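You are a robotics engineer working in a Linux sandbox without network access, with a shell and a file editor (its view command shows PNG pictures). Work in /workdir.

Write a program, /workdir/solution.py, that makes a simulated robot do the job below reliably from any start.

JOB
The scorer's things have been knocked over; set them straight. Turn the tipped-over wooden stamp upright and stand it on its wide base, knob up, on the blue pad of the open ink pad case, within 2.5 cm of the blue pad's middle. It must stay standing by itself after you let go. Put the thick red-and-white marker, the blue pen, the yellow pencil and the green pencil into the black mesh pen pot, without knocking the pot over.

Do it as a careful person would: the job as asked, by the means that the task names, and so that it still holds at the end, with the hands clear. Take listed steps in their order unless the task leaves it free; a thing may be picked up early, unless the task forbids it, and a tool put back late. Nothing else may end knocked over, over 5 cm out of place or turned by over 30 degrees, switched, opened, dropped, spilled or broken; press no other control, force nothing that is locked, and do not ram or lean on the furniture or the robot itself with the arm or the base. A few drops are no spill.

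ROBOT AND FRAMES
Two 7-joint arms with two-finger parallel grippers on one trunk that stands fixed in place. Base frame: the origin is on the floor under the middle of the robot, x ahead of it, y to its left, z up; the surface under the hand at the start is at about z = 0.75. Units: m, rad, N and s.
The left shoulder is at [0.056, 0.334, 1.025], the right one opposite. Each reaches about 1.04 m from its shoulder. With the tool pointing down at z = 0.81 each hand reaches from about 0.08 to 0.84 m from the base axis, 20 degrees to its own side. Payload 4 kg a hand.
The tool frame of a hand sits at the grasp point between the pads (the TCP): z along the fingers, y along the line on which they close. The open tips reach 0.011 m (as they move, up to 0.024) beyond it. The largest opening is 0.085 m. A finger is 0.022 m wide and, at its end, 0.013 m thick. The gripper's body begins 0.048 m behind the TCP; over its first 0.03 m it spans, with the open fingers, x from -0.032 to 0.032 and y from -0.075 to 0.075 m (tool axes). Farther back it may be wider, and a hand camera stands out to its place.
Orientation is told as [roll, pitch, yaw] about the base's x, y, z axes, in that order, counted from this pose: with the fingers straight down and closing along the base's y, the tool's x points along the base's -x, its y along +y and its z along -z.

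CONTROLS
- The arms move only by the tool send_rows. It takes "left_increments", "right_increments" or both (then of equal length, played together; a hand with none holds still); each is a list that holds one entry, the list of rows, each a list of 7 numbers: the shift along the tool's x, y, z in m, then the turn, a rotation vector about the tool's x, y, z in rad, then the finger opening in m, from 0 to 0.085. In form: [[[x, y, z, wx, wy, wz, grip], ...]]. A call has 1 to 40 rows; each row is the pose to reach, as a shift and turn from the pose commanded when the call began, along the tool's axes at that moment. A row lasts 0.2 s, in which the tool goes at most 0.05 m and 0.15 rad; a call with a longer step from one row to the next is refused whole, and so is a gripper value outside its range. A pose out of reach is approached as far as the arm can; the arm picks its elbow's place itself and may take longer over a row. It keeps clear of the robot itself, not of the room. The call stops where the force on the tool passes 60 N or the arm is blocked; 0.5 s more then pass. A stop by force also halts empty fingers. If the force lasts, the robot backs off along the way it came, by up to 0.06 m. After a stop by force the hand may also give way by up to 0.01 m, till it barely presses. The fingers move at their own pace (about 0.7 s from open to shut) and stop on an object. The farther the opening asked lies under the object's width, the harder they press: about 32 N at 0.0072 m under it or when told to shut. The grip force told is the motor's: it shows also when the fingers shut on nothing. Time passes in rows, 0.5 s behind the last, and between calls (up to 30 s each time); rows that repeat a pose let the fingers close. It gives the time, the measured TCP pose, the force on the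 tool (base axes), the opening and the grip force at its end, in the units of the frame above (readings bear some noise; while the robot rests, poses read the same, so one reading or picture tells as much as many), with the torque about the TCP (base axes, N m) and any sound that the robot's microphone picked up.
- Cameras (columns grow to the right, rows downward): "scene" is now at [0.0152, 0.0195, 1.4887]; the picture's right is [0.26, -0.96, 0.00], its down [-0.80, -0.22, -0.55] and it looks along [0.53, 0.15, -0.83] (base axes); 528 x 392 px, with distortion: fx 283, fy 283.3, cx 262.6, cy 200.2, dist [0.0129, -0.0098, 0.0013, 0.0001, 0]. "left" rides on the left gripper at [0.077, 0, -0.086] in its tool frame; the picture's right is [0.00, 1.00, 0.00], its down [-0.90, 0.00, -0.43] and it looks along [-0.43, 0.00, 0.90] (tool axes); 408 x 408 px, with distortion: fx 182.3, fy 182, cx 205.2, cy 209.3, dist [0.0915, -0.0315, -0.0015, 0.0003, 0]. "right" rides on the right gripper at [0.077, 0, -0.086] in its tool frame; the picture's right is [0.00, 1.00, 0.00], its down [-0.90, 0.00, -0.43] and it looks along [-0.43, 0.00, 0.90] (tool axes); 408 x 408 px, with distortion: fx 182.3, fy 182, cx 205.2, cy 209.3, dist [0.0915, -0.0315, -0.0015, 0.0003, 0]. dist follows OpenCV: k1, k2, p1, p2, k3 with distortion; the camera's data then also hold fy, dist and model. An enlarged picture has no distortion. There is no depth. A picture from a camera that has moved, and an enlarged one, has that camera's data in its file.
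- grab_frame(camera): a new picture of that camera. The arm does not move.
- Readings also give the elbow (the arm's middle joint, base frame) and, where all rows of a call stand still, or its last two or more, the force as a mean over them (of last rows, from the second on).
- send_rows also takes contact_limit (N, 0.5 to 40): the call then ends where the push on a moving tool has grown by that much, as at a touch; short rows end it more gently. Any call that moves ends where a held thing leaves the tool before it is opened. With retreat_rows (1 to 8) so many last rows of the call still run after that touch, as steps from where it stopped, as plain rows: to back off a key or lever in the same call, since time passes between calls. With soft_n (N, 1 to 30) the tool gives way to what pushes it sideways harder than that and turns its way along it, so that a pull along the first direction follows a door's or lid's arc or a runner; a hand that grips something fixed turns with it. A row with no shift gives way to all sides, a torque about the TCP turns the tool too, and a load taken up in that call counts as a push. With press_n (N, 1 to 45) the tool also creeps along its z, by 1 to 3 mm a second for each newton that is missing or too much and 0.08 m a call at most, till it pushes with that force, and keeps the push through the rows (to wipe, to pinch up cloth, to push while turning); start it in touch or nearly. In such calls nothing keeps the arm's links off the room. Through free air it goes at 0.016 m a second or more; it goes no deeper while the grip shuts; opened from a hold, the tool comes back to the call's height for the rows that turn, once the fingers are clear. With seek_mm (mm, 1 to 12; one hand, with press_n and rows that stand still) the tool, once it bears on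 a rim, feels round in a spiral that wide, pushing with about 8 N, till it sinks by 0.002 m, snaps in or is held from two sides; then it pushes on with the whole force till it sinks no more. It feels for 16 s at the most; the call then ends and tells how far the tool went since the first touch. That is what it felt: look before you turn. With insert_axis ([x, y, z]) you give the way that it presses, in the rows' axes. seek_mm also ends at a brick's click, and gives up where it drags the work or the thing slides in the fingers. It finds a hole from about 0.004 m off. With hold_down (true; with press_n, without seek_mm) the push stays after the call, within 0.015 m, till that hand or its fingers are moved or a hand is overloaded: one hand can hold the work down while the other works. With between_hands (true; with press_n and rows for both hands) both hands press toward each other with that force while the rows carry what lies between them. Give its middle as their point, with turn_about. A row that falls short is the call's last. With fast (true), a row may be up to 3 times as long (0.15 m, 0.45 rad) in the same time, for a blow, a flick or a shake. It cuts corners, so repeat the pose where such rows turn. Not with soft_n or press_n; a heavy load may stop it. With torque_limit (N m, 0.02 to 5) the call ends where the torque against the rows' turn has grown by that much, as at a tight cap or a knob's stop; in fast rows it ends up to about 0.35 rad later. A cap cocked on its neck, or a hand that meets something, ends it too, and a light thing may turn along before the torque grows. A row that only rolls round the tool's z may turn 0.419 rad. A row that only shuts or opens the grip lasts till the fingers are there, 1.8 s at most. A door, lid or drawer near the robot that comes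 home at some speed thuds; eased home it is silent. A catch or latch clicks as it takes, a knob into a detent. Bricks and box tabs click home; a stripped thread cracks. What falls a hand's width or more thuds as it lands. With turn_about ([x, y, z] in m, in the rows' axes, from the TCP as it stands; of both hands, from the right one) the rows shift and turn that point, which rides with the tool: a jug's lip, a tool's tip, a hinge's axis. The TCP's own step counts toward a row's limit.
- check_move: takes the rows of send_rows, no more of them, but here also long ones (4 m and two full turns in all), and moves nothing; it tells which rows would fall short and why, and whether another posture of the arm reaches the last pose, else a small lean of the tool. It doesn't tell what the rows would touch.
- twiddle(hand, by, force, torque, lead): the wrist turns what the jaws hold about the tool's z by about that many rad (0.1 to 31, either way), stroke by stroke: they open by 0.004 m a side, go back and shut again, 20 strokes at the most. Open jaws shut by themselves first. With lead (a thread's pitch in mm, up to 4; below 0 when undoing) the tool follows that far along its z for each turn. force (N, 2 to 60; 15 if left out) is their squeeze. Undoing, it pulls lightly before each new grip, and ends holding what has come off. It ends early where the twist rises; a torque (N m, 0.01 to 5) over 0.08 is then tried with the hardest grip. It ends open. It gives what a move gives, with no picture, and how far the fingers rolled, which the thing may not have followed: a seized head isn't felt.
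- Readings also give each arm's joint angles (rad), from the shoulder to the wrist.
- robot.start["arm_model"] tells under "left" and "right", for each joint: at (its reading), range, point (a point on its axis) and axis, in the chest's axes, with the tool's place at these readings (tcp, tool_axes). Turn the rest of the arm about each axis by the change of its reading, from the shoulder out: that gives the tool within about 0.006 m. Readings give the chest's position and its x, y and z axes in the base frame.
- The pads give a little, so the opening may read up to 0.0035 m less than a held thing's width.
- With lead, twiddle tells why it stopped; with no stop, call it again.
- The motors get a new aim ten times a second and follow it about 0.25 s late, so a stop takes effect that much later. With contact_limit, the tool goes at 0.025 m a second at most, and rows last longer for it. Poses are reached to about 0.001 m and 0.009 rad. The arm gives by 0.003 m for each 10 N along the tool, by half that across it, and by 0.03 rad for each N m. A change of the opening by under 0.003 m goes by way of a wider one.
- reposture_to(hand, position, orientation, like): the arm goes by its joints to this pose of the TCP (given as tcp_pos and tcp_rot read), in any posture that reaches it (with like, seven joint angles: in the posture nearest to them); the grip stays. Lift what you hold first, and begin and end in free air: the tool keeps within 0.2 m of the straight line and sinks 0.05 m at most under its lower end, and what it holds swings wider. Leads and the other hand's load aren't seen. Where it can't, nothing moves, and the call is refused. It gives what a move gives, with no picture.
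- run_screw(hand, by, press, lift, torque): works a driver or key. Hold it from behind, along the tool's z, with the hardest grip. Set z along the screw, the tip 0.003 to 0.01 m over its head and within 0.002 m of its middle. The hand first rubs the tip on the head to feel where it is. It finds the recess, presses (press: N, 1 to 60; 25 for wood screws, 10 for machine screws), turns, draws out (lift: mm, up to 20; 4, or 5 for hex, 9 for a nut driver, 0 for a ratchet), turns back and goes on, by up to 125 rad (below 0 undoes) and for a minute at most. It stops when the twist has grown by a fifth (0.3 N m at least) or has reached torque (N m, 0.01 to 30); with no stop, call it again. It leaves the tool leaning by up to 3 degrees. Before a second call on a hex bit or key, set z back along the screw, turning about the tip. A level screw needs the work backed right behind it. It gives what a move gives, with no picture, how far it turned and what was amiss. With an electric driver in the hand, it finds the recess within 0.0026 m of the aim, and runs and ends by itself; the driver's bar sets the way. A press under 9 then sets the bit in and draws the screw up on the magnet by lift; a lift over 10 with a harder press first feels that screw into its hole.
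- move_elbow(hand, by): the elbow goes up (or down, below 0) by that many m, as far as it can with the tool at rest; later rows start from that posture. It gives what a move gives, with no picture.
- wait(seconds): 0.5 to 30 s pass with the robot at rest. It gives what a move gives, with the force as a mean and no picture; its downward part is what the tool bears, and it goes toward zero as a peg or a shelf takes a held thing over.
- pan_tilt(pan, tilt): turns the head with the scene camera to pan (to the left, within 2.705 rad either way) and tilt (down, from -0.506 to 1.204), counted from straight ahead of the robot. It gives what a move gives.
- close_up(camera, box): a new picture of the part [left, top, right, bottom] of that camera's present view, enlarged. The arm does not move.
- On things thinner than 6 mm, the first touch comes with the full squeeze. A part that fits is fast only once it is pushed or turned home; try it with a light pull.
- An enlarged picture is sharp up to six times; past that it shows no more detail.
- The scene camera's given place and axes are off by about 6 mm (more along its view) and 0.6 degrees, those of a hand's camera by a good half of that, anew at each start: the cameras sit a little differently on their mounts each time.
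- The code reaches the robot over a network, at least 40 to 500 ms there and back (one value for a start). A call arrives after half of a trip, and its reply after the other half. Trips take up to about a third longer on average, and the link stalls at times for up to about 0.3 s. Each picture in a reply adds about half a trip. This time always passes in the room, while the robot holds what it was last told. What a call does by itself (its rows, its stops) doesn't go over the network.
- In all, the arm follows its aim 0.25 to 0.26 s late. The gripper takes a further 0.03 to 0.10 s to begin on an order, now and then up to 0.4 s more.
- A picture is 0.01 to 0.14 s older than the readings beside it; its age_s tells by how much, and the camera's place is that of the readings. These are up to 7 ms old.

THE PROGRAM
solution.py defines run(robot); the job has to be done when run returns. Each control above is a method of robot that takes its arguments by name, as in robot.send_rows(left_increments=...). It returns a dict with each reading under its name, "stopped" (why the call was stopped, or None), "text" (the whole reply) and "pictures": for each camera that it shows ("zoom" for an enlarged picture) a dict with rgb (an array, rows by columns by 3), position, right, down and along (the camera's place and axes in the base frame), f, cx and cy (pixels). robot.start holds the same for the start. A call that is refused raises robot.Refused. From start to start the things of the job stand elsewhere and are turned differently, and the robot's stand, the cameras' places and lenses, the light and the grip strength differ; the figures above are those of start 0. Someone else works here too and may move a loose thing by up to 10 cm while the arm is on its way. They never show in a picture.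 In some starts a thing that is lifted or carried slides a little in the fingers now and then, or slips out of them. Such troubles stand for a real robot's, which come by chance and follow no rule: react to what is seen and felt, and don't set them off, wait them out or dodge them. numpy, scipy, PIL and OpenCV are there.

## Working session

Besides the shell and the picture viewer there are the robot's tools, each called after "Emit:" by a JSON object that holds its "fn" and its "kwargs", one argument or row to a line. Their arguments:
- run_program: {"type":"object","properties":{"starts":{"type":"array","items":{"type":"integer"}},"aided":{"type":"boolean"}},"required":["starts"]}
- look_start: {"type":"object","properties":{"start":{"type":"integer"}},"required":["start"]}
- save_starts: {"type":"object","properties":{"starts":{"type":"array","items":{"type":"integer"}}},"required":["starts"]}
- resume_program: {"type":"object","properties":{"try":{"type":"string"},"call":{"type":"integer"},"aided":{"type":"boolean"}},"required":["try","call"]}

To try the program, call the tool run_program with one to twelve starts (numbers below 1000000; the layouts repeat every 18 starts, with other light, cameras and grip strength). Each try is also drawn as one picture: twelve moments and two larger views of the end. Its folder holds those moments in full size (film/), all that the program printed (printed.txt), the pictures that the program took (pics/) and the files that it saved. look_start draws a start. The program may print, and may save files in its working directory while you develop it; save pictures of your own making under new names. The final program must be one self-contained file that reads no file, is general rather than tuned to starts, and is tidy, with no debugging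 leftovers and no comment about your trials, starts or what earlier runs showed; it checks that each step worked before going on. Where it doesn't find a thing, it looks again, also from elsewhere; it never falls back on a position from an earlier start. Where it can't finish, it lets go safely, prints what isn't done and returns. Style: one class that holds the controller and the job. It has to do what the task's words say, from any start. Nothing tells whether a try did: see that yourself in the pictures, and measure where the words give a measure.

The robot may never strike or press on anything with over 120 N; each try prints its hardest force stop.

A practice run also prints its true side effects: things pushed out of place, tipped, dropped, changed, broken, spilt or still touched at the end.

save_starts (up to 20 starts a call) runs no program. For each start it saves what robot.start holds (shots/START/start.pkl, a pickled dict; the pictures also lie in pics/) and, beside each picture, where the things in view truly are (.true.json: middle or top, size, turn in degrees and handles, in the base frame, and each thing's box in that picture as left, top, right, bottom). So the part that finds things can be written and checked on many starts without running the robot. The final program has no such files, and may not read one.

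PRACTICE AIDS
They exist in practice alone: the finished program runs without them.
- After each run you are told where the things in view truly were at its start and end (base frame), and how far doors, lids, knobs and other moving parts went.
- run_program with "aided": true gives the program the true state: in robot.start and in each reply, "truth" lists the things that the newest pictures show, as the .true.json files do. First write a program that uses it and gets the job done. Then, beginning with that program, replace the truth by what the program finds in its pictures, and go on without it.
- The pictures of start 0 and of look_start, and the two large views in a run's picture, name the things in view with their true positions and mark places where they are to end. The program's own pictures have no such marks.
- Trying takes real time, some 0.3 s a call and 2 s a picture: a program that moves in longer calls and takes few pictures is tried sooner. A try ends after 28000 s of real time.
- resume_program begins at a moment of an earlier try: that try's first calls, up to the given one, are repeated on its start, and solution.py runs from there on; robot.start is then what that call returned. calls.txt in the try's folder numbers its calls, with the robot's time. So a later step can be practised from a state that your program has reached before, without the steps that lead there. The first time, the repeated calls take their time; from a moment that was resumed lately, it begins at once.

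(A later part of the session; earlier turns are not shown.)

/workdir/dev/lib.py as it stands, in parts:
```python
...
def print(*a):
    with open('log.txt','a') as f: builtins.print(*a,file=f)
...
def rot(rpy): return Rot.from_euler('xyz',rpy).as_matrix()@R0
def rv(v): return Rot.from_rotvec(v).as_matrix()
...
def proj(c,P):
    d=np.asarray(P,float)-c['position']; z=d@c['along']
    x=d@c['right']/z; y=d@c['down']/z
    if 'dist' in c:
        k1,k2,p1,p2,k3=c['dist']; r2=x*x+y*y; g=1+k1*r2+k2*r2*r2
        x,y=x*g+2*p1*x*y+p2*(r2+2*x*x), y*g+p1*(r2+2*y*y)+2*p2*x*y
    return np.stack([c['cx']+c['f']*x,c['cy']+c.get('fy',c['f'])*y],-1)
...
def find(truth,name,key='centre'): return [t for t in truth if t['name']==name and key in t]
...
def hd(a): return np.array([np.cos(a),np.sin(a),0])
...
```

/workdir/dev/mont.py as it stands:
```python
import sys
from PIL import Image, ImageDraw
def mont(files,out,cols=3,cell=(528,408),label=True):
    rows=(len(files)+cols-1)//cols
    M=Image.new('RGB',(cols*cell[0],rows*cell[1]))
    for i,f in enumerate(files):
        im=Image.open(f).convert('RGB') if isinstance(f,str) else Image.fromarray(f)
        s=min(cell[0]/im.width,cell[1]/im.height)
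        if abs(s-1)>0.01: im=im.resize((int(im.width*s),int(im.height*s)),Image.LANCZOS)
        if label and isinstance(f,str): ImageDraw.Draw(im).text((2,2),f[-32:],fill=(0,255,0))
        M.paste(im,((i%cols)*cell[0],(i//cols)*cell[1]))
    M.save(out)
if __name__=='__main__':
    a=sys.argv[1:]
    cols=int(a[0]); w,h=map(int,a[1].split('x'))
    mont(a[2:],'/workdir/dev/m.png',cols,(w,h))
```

View /workdir/dev/m.png

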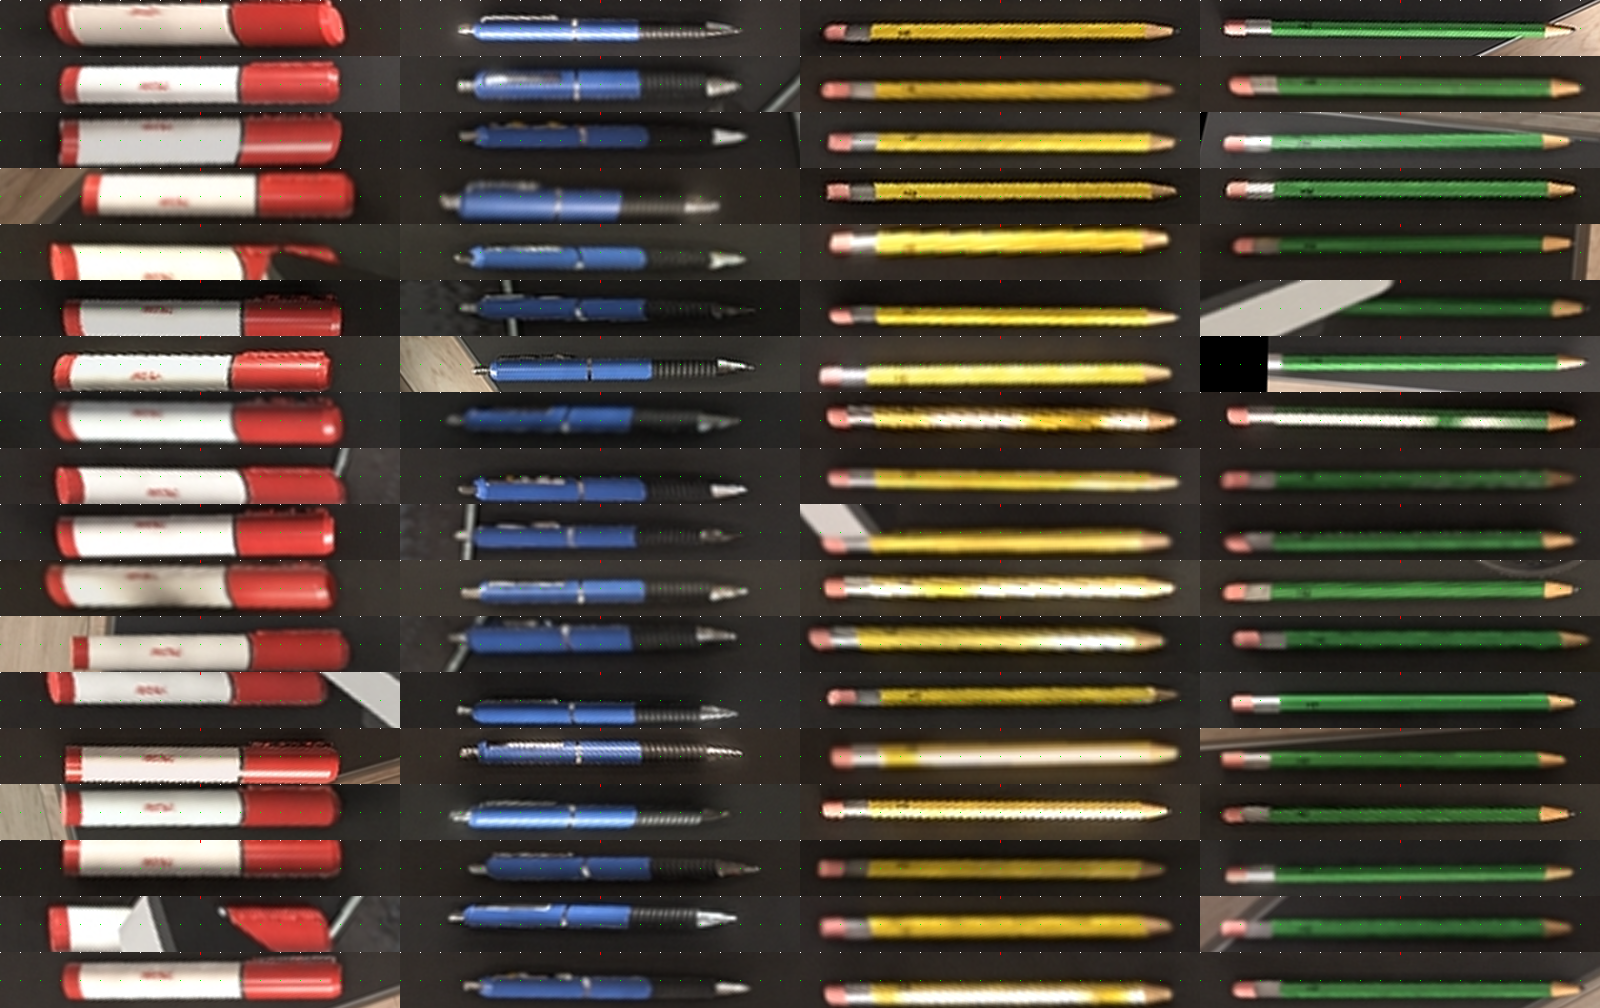

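```bash
cd /workdir; python3 - <<'E'
import sys; sys.path.insert(0,'dev')
import pickle, numpy as np, cv2
from mont import mont
ims=[]
for n in range(12):
    s=pickle.load(open(f'shots/{n}/start.pkl','rb'))
    ims.append(cv2.resize(s['pictures']['left' if n%2 else 'right']['rgb'][225:345,70:340],None,fx=2,fy=2,interpolation=cv2.INTER_CUBIC))
mont(ims,'dev/m.png',3,(540,240))
s=[pickle.load(open(f'shots/{n}/start.pkl','rb')) for n in range(18)]
from lib import rot
for x in s[:6]:
  for h in ('left','right'):
    c=x['pictures'][h]; R=rot(x[h+'_tcp_rot']); print((R.T@(c['position']-x[h+'_tcp_pos'])).round(4),(R.T@c['along']).round(4),(R.T@c['right']).round(4),c['cx'],c['cy'],c['dist'])
E
```

```text
[ 0.0774  0.0005 -0.0857] [-0.4312  0.      0.9023] [1.8e-03 1.0e+00 9.0e-04] 205.2 209.3 [ 0.0915 -0.0315 -0.0015  0.0003  0.    ]
[ 0.0773  0.     -0.085 ] [-4.314e-01 -1.000e-04  9.022e-01] [1.8e-03 1.0e+00 9.0e-04] 205.2 209.3 [ 0.0915 -0.0315 -0.0015  0.0003  0.    ]
[ 0.0772  0.0007 -0.0859] [-4.311e-01  5.000e-04  9.023e-01] [-3.e-04  1.e+00 -7.e-04] 205.2 209.3 [ 0.0915 -0.0315 -0.0015  0.0003  0.    ]
[ 0.0773  0.0001 -0.0855] [-4.312e-01  5.000e-04  9.023e-01] [-3.e-04  1.e+00 -6.e-04] 205.2 209.3 [ 0.0915 -0.0315 -0.0015  0.0003  0.    ]
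[ 0.0766 -0.0008 -0.086 ] [-4.293e-01 -3.000e-04  9.032e-01] [-4.e-04  1.e+00  2.e-04] 205.2 209.3 [ 0.0915 -0.0315 -0.0015  0.0003  0.    ]
[ 0.0765  0.     -0.0851] [-4.302e-01  4.000e-04  9.027e-01] [-6.e-04  1.e+00 -7.e-04] 205.2 209.3 [ 0.0915 -0.0315 -0.0015  0.0003  0.    ]
[ 0.0761 -0.0004 -0.0852] [-4.300e-01 -9.000e-04  9.029e-01] [-1.2e-03  1.0e+00  4.0e-04] 205.2 209.3 [ 0.0915 -0.0315 -0.0015  0.0003  0.    ]
[ 0.0768 -0.0003 -0.0855] [-4.304e-01 -6.000e-04  9.026e-01] [-1.9e-03  1.0e+00 -2.0e-04] 205.2 209.3 [ 0.0915 -0.0315 -0.0015  0.0003  0.    ]
[ 0.0767  0.0005 -0.0858] [-0.4312  0.0013  0.9022] [ 6.0e-04  1.0e+00 -1.2e-03] 205.2 209.3 [ 0.0915 -0.0315 -0.0015  0.0003  0.    ]
[ 0.0751  0.0001 -0.0813] [-0.4315  0.0012  0.9021] [ 4.0e-04  1.0e+00 -1.2e-03] 205.2 209.3 [ 0.0915 -0.0315 -0.0015  0.0003  0.    ]
[ 0.0774  0.0002 -0.0859] [-0.4307 -0.0013  0.9025] [6.0e-04 1.0e+00 1.7e-03] 205.2 209.3 [ 0.0915 -0.0315 -0.0015  0.0003  0.    ]
[ 0.0772 -0.     -0.0851] [-0.431  -0.0014  0.9023] [0.0018 1.     0.0023] 205.2 209.3 [ 0.0915 -0.0315 -0.0015  0.0003  0.    ]
```

View /workdir/dev/m.png

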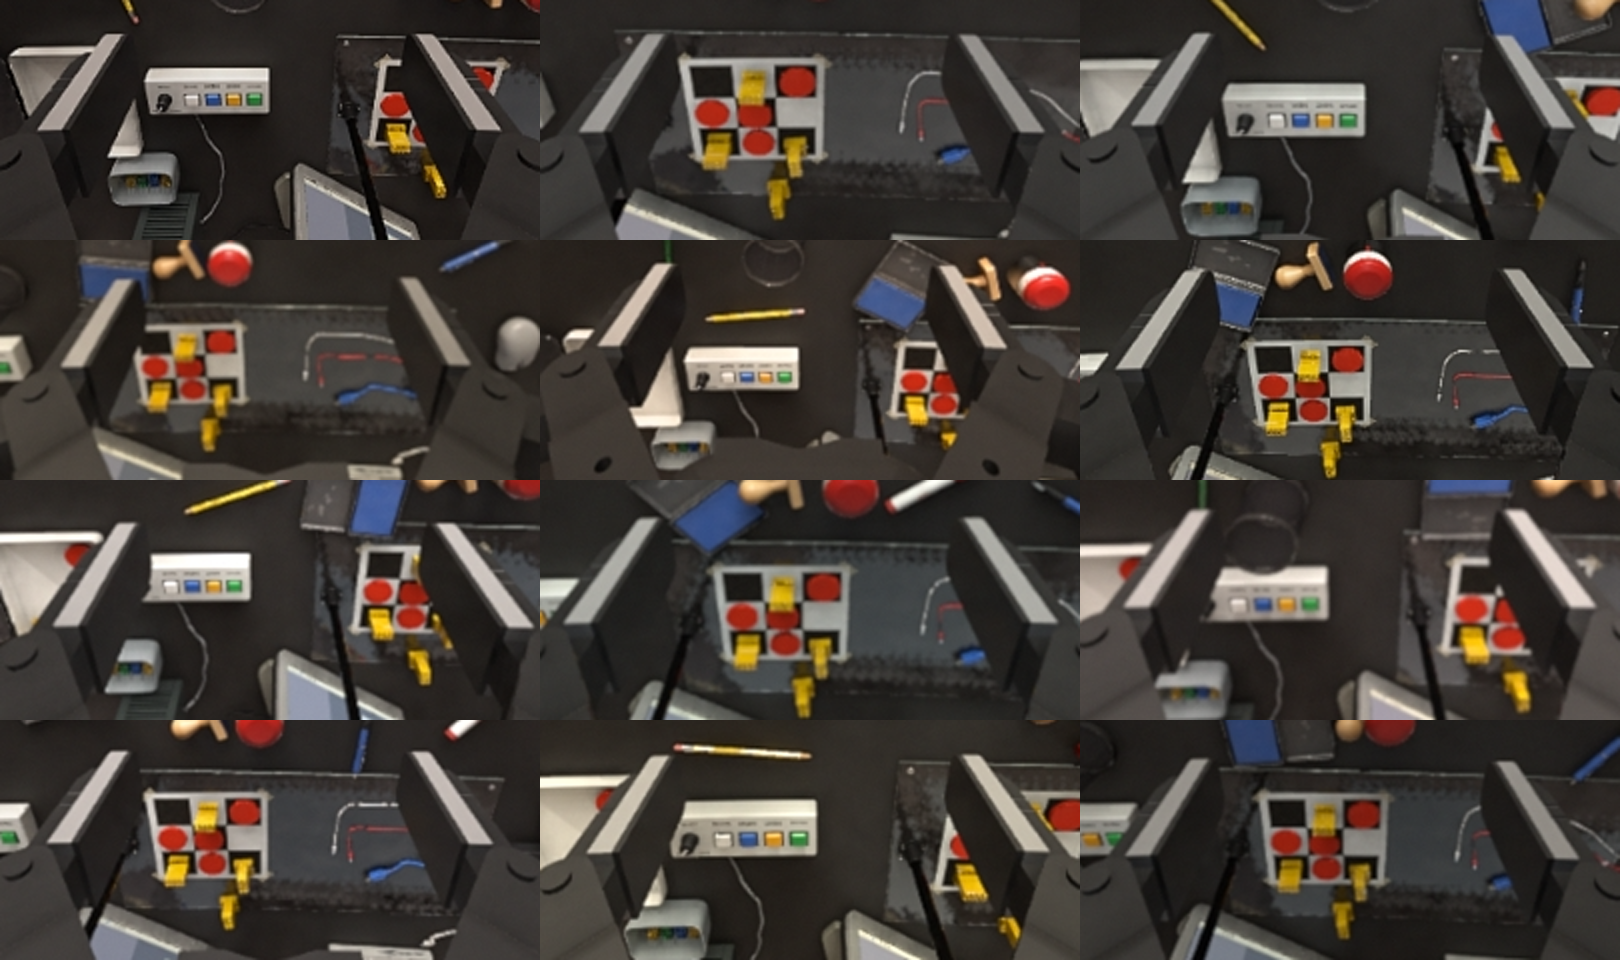

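```bash
cd /workdir; cat > dev/calib.py <<'E'
import sys; sys.path.insert(0,'dev')
import pickle, numpy as np, cv2
from lib import proj,hd,find,Z,rot,rv
from scipy.optimize import minimize
from scipy.ndimage import map_coordinates
def edges(g,w):
    x,y0,y1,z0,z1=g; P=[];N=[]
    for s in (1,-1):
        for z in np.linspace(z0+.002,z1-.002,14):
            P+=[[x,s*(w/2+y0),z],[x,s*(w/2+y1),z]]; N+=[[0,s,0],[0,-s,0]]
        for y in np.linspace(y0+.0015,y1-.0015,5):
            P+=[[x,s*(w/2+y),z0],[x,s*(w/2+y),z1]]; N+=[[0,0,1.5],[0,0,-2.5]]
    return np.array(P),np.array(N)
def toolcam(s,h):
    c=dict(s['pictures'][h]); R=rot(s[h+'_tcp_rot'])
    c['position']=R.T@(c['position']-s[h+'_tcp_pos'])
    for k in ('right','down','along'): c[k]=R.T@c[k]
    return c
def score(c,G,g,w,x,e=0.0006):
    P,N=edges(g,w); d=dict(c); d['position']=c['position']+x[:3]; Q=rv(x[3:6])
    for k in ('right','down','along'): d[k]=Q@c[k]
    a=proj(d,P+N*e); b=proj(d,P-N*e)
    v=map_coordinates(G,a.T[::-1],order=1)-map_coordinates(G,b.T[::-1],order=1)
    return np.mean(np.clip(v,0,None))
if __name__=='__main__':
  S=[]
  for n in range(18):
    s=pickle.load(open(f'shots/{n}/start.pkl','rb'))
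    for h in ('left','right'):
        c=toolcam(s,h); G=np.log(cv2.GaussianBlur(c['rgb'].astype(np.float32).mean(2),(0,0),0.7)+10); S.append((c,G,s[h+'_grip_width']))
  g=np.array([0.011,0.001,0.0075,-0.0265,0.011]); rng=np.random.default_rng(0)
  X=[None]*36
  for it in range(4):
    for i,(c,G,w) in enumerate(S):
        if it==0:
            C=np.c_[rng.normal(0,.003,(1500,3)),np.zeros((1500,3))]; X[i]=max(C,key=lambda x:score(c,G,g,w,x,0.0012))
        sc=np.array([.001]*3+[.003]*3)
        X[i]=minimize(lambda y:-score(c,G,g,w,y*sc)+0.002*np.sum((y[3:]/1.2)**2),X[i]/sc,method='Powell',options=dict(xtol=.02,ftol=1e-4)).x*sc
    A=np.array(X); print(it,'mean',(A.mean(0)*1000).round(2),'sd',(A.std(0)*1000).round(2),'max',(abs(A).max(0)*1000).round(1))
    A[:,:3]-=A[:,:3].mean(0)*[0,0,1]; X=list(A)
    r=minimize(lambda y:-np.mean([score(c,G,np.r_[0.011,y/1000],w,x) for (c,G,w),x in zip(S,X)]),g[1:]*1000,method='Powell',options=dict(xtol=.01,ftol=1e-4)); g[1:]=r.x/1000; print(g*1000,r.fun)
  print(np.round([score(c,G,g,w,x) for (c,G,w),x in zip(S,X)],2))
  print((np.array([c['position'] for c,_,_ in S]).std(0)*1000).round(2),(np.array([c['position']+x[:3] for (c,_,_),x in zip(S,X)]).std(0)*1000).round(2))
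  pickle.dump((g,X),open('dev/cal.pkl','wb'))
E
python3 dev/calib.py
cat > dev/cols.py <<'E'
import sys; sys.path.insert(0,'dev')
import pickle, numpy as np, cv2
from lib import proj,hd,find,Z
out={}
for i in range(18):
    D=pickle.load(open(f'data/a{i}.pkl','rb')); T=D['truth']
    def col(P,keys,pick='sat'):
        k=min(keys,key=lambda k:np.abs(proj(D[k],P)-204).max()); u,v=proj(D[k],P).astype(int); w=D[k]['rgb'][max(v-6,0):v+7,max(u-6,0):u+7].reshape(-1,3).astype(float)
        if len(w)==0: return None
        s=w.max(1)-w.min(1) if pick=='sat' else w.min(1); return w[np.argsort(-s)[:12]].mean(0)
    for keys in (('L0','L1','R0','R1'),('scene0','scene1','scene2')):
        im=D[keys[1]]['rgb'].reshape(-1,3); b=im.mean(1); lo=np.percentile(b,25); desk=np.median(im[abs(b-lo)<6],0)
        out.setdefault('desk',[]).append(desk)
        m=find(T,'marker pen')[0]; p=find(T,'pen')[0]; y,g=find(T,'pencil')
        at=lambda t,s:np.array(t['centre'])+hd(np.radians(t['yaw']))*s
        for n,P,pk in (('red',at(m,.045),'sat'),('white',at(m,-.02),'min'),('blue',at(p,-.02),'sat'),('yellow',at(y,0),'sat'),('green',at(g,0),'sat'),('pink',at(g,-.08),'sat'),('pad',find(T,'ink pad','top')[0]['top'],'sat'),('wood',find(T,'rubber stamp')[0]['handles'][0],'sat')):
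            c=col(np.array(P),keys,pk)
            if c is not None: out.setdefault(n,[]).append(c)
for n,v in out.items():
    v=np.array(v); hsv=cv2.cvtColor(v[None].astype(np.float32),cv2.COLOR_RGB2HSV)[0]; h=(hsv[:,0]+60)%360-60
    print(n,'H',np.percentile(h,[0,10,50,90,100]).round(),'S',np.percentile(hsv[:,1],[0,10,50,90,100]).round(2),'V',np.percentile(hsv[:,2],[0,10,50,90,100]).round())
E
python3 dev/cols.py
```

```text
0 mean [-0.39 -0.14 -0.06  0.03  5.34 -0.36] sd [2.92 1.88 3.64 2.08 3.21 2.44] max [ 7.9  4.2  8.5  4.2 12.3  5.4]
[ 11.           1.61774114   7.43296058 -26.00266222   9.68200306] -0.7703953
1 mean [-0.08 -0.12  0.17 -0.05  1.14 -0.08] sd [2.93 1.9  3.66 2.38 2.05 2.45] max [8.3 4.4 9.1 5.1 7.4 5.9]
[ 11.           1.63131859   7.4176227  -26.14135674   9.39255248] -0.79546857
2 mean [-0.05 -0.14  0.05 -0.13  0.58 -0.21] sd [2.95 1.92 3.65 2.22 1.78 2.44] max [8.4 4.4 9.  4.6 5.5 5.9]
[ 11.           1.6258126    7.41079085 -26.17894894   9.30514374] -0.7964165
3 mean [-0.06 -0.13  0.02 -0.13  0.46 -0.18] sd [2.95 1.92 3.65 2.23 1.76 2.4 ] max [8.4 4.4 8.9 4.6 5.5 5.9]
[ 11.           1.62060056   7.40280714 -26.19068515   9.26273206] -0.796695
[0.88 0.97 0.73 0.73 0.72 0.71 0.68 0.88 0.84 0.47 0.92 0.81 0.86 0.9
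 0.83 0.84 0.86 0.72 0.87 0.75 0.76 0.8  0.78 0.76 0.81 0.86 0.92 0.78
 0.84 0.92 0.74 0.7  0.79 0.74 0.78 0.76]
[0.49 0.36 0.79] [2.86 1.86 3.54]
desk H [15. 20. 29. 40. 40.] S [0.07 0.11 0.16 0.25 0.3 ] V [27. 41. 48. 56. 68.]
red H [ 1.  2.  3.  4. 11.] S [0.51 0.66 0.71 0.74 0.76] V [ 65. 160. 213. 232. 253.]
white H [ -2.   0.  39. 127. 175.] S [0.   0.   0.02 0.15 0.32] V [ 50. 199. 253. 255. 255.]
blue H [ 27. 218. 221. 223. 227.] S [0.17 0.46 0.56 0.6  0.62] V [ 36. 117. 160. 215. 244.]
yellow H [25. 40. 46. 54. 56.] S [0.23 0.41 0.66 0.82 0.84] V [ 36. 147. 207. 253. 254.]
green H [ 29. 100. 116. 122. 122.] S [0.15 0.35 0.46 0.51 0.54] V [ 39.  87. 116. 169. 227.]
pink H [ 5.  7. 10. 26. 59.] S [0.1  0.26 0.38 0.44 0.49] V [ 41. 123. 205. 245. 252.]
pad H [-29. 220. 221. 223. 224.] S [0.09 0.5  0.56 0.59 0.61] V [ 26. 120. 152. 167. 191.]
wood H [28. 30. 32. 34. 36.] S [0.48 0.49 0.52 0.55 0.61] V [160. 200. 229. 244. 250.]
```

```bash
cd /workdir; ls; ls dev runs data | head -80; cat dev/lib.py; cat dev/calib.py
```

```text
data
dev
pics
runs
shots
solution.py
start0
data:
a0.pkl
a1.pkl
a10.pkl
a11.pkl
a12.pkl
a13.pkl
a14.pkl
a15.pkl
a16.pkl
a17.pkl
a2.pkl
a3.pkl
a4.pkl
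a5.pkl
a6.pkl
a7.pkl
a8.pkl
a9.pkl

dev:
__pycache__
cal.pkl
calib.py
cols.py
lib.py
m.png
m0.png
m1.png
m2.png
mont.py
slips.py
strips.py
summ.py

runs:
002_start0
003_start0
003_start1
003_start2
003_start3
003_start4
003_start5
003_start6
003_start7
003_start8
004_start10
004_start11
004_start12
004_start13
004_start14
004_start15
004_start16
004_start17
004_start9
005_start9
006_start11
006_start14
006_start16
006_start2
006_start3
006_start4
007_start11
007_start16
007_start2
import numpy as np, json, time, pickle
from scipy.spatial.transform import Rotation as Rot
import builtins
def print(*a):
    with open('log.txt','a') as f: builtins.print(*a,file=f)
R0=np.diag([-1.,1,-1])
Z=np.array([0,0,1.])
def rot(rpy): return Rot.from_euler('xyz',rpy).as_matrix()@R0
def rv(v): return Rot.from_rotvec(v).as_matrix()
def unit(v): v=np.asarray(v,float); return v/np.linalg.norm(v)
def proj(c,P):
    d=np.asarray(P,float)-c['position']; z=d@c['along']
    x=d@c['right']/z; y=d@c['down']/z
    if 'dist' in c:
        k1,k2,p1,p2,k3=c['dist']; r2=x*x+y*y; g=1+k1*r2+k2*r2*r2
        x,y=x*g+2*p1*x*y+p2*(r2+2*x*x), y*g+p1*(r2+2*y*y)+2*p2*x*y
    return np.stack([c['cx']+c['f']*x,c['cy']+c.get('fy',c['f'])*y],-1)
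def swing(a,b):
    ax=np.cross(a,b); s=np.linalg.norm(ax)
    return np.zeros(3) if s<1e-9 else ax/s*np.arctan2(s,a@b)
class Bot:
    def __init__(s,robot):
        s.robot=robot; s.r=robot.start; s.cam=dict(robot.start.get('pictures',{})); s.grip={'left':0.085,'right':0.085}; s.truth={}
        s.note(robot.start)
    def note(s,r):
        s.last_truth=r.get('truth',[])
    def pose(s,h): return np.array(s.r[h+'_tcp_pos']),rot(s.r[h+'_tcp_rot'])
    def rows(s,h,p,R,wind=0,g=None,v=0.04,w=0.13):
        p0,Q=s.pose(h); g=s.grip[h] if g is None else g
        sw=swing(Q[:,2],R[:,2]); tw=Rot.from_matrix((rv(sw)@Q).T@R).as_rotvec()[2]+2*np.pi*wind
        d=np.array(p)-p0
        n=int(max(np.linalg.norm(d)/v,np.hypot(np.linalg.norm(sw),tw)/w))+1
        return [(p0+d*k/n, rv(sw*k/n)@Q@rv(Z*tw*k/n)) for k in range(1,n+1)]
    def wind_for(s,h,R,q7=None):
        p0,Q=s.pose(h); sw=swing(Q[:,2],R[:,2]); tw=Rot.from_matrix((rv(sw)@Q).T@R).as_rotvec()[2]
        q=s.r[h+'_joint angles'][6]; sg=1 if h=='left' else -1
        return min((-1,0,1),key=lambda k:abs(q+sg*(tw+2*np.pi*k)))
    def go(s,h,p,R,wind=None,g=None,v=0.04,w=0.13,say=True,**kw):
        if wind is None: wind=s.wind_for(h,R)
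        if g is not None: s.grip[h]=g
        P=s.rows(h,p,R,wind,g,v,w)
        for i in range(0,len(P),20):
            p0,Q=s.pose(h) if i==0 else P[i-1]
            rows=[[*map(float,Q.T@(a-p0)),*map(float,Rot.from_matrix(Q.T@B).as_rotvec()),s.grip[h]] for a,B in P[i:i+20]]
            s.r=s.robot.send_rows(**{h+'_increments':[rows]},**kw)
            if s.r['stopped']: print('   STOP',s.r['stopped'][:150]); break
        a,B=s.pose(h)
        if say: print(f"{s.r['clock']:6.1f} {h} at",a.round(4),'err mm',((a-p)*1000).round(1),'deg',round(np.degrees(Rot.from_matrix(B.T@R).magnitude()),1),'q',s.r[h+'_joint angles'],'elb',s.r[h+'_elbow'],'F',s.r[h+'_force'],'w',s.r[h+'_grip_width'],s.r[h+'_grip_force'],[l for l in s.r['text'].split('\n') if not l.startswith(('left','right','chest','head','clock'))])
        return s.r
    def fingers(s,h,g):
        s.grip[h]=g
        s.r=s.robot.send_rows(**{h+'_increments':[[[0,0,0,0,0,0,g]]]})
        print('   grip',h,g,'->',s.r[h+'_grip_width'],s.r[h+'_grip_force'],'F',s.r[h+'_force'],s.r['stopped'],[l for l in s.r['text'].split('\n') if not l.startswith(('left','right','chest','head','clock'))])
    def frame(s,cam):
        r=s.robot.grab_frame(camera=cam); s.cam[cam]=r['pictures'][cam]; s.note(r); return s.cam[cam]
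    def nominal(s,cam):
        c=dict(s.cam[cam])
        if cam!='scene':
            p,R=s.pose(cam); c['position']=p+R@[0.077,0,-0.086]; c['right']=R[:,1]; c['down']=R@[-0.902,0,-0.431]; c['along']=R@[-0.431,0,0.902]
        return c
    def zoom(s,cam,P,times):
        c=s.nominal(cam); u,v=proj(c,P); H,W=c['rgb'].shape[:2]; a,b=W/times/2,H/times/2
        u=np.clip(u,a,W-a); v=np.clip(v,b,H-b)
        r=s.robot.close_up(camera=cam,box=[int(u-a),int(v-b),int(u+a),int(v+b)]); s.note(r)
        return r['pictures']['zoom']
def find(truth,name,key='centre'): return [t for t in truth if t['name']==name and key in t]
def tip(w): return 0.011+np.sqrt(0.0575**2-(0.037-(0.085-w)/2)**2)-0.044
def hd(a): return np.array([np.cos(a),np.sin(a),0])
def pickR(u,a,side):
    """u: axis to top end; a lean toward u; side=+1 camera on top-end side"""
    z=-(np.cos(a)*Z+np.sin(a)*u); x=side*unit(u-(u@z)*z); return np.c_[x,np.cross(z,x),z]
def upR(h,a,side):
    """h: horizontal pointing direction"""
    z=np.cos(a)*h-np.sin(a)*Z; x=side*unit(Z-z[2]*z); return np.c_[x,np.cross(z,x),z]
import sys; sys.path.insert(0,'dev')
import pickle, numpy as np, cv2
from lib import proj,hd,find,Z,rot,rv
from scipy.optimize import minimize
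from scipy.ndimage import map_coordinates
def edges(g,w):
    x,y0,y1,z0,z1=g; P=[];N=[]
    for s in (1,-1):
        for z in np.linspace(z0+.002,z1-.002,14):
            P+=[[x,s*(w/2+y0),z],[x,s*(w/2+y1),z]]; N+=[[0,s,0],[0,-s,0]]
        for y in np.linspace(y0+.0015,y1-.0015,5):
            P+=[[x,s*(w/2+y),z0],[x,s*(w/2+y),z1]]; N+=[[0,0,1.5],[0,0,-2.5]]
    return np.array(P),np.array(N)
def toolcam(s,h):
    c=dict(s['pictures'][h]); R=rot(s[h+'_tcp_rot'])
    c['position']=R.T@(c['position']-s[h+'_tcp_pos'])
    for k in ('right','down','along'): c[k]=R.T@c[k]
    return c
def score(c,G,g,w,x,e=0.0006):
    P,N=edges(g,w); d=dict(c); d['position']=c['position']+x[:3]; Q=rv(x[3:6])
    for k in ('right','down','along'): d[k]=Q@c[k]
    a=proj(d,P+N*e); b=proj(d,P-N*e)
    v=map_coordinates(G,a.T[::-1],order=1)-map_coordinates(G,b.T[::-1],order=1)
    return np.mean(np.clip(v,0,None))
if __name__=='__main__':
  S=[]
  for n in range(18):
    s=pickle.load(open(f'shots/{n}/start.pkl','rb'))
    for h in ('left','right'):
        c=toolcam(s,h); G=np.log(cv2.GaussianBlur(c['rgb'].astype(np.float32).mean(2),(0,0),0.7)+10); S.append((c,G,s[h+'_grip_width']))
  g=np.array([0.011,0.001,0.0075,-0.0265,0.011]); rng=np.random.default_rng(0)
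  X=[None]*36
  for it in range(4):
    for i,(c,G,w) in enumerate(S):
        if it==0:
            C=np.c_[rng.normal(0,.003,(1500,3)),np.zeros((1500,3))]; X[i]=max(C,key=lambda x:score(c,G,g,w,x,0.0012))
        sc=np.array([.001]*3+[.003]*3)
        X[i]=minimize(lambda y:-score(c,G,g,w,y*sc)+0.002*np.sum((y[3:]/1.2)**2),X[i]/sc,method='Powell',options=dict(xtol=.02,ftol=1e-4)).x*sc
    A=np.array(X); print(it,'mean',(A.mean(0)*1000).round(2),'sd',(A.std(0)*1000).round(2),'max',(abs(A).max(0)*1000).round(1))
    A[:,:3]-=A[:,:3].mean(0)*[0,0,1]; X=list(A)
    r=minimize(lambda y:-np.mean([score(c,G,np.r_[0.011,y/1000],w,x) for (c,G,w),x in zip(S,X)]),g[1:]*1000,method='Powell',options=dict(xtol=.01,ftol=1e-4)); g[1:]=r.x/1000; print(g*1000,r.fun)
  print(np.round([score(c,G,g,w,x) for (c,G,w),x in zip(S,X)],2))
  print((np.array([c['position'] for c,_,_ in S]).std(0)*1000).round(2),(np.array([c['position']+x[:3] for (c,_,_),x in zip(S,X)]).std(0)*1000).round(2))
  pickle.dump((g,X),open('dev/cal.pkl','wb'))
```

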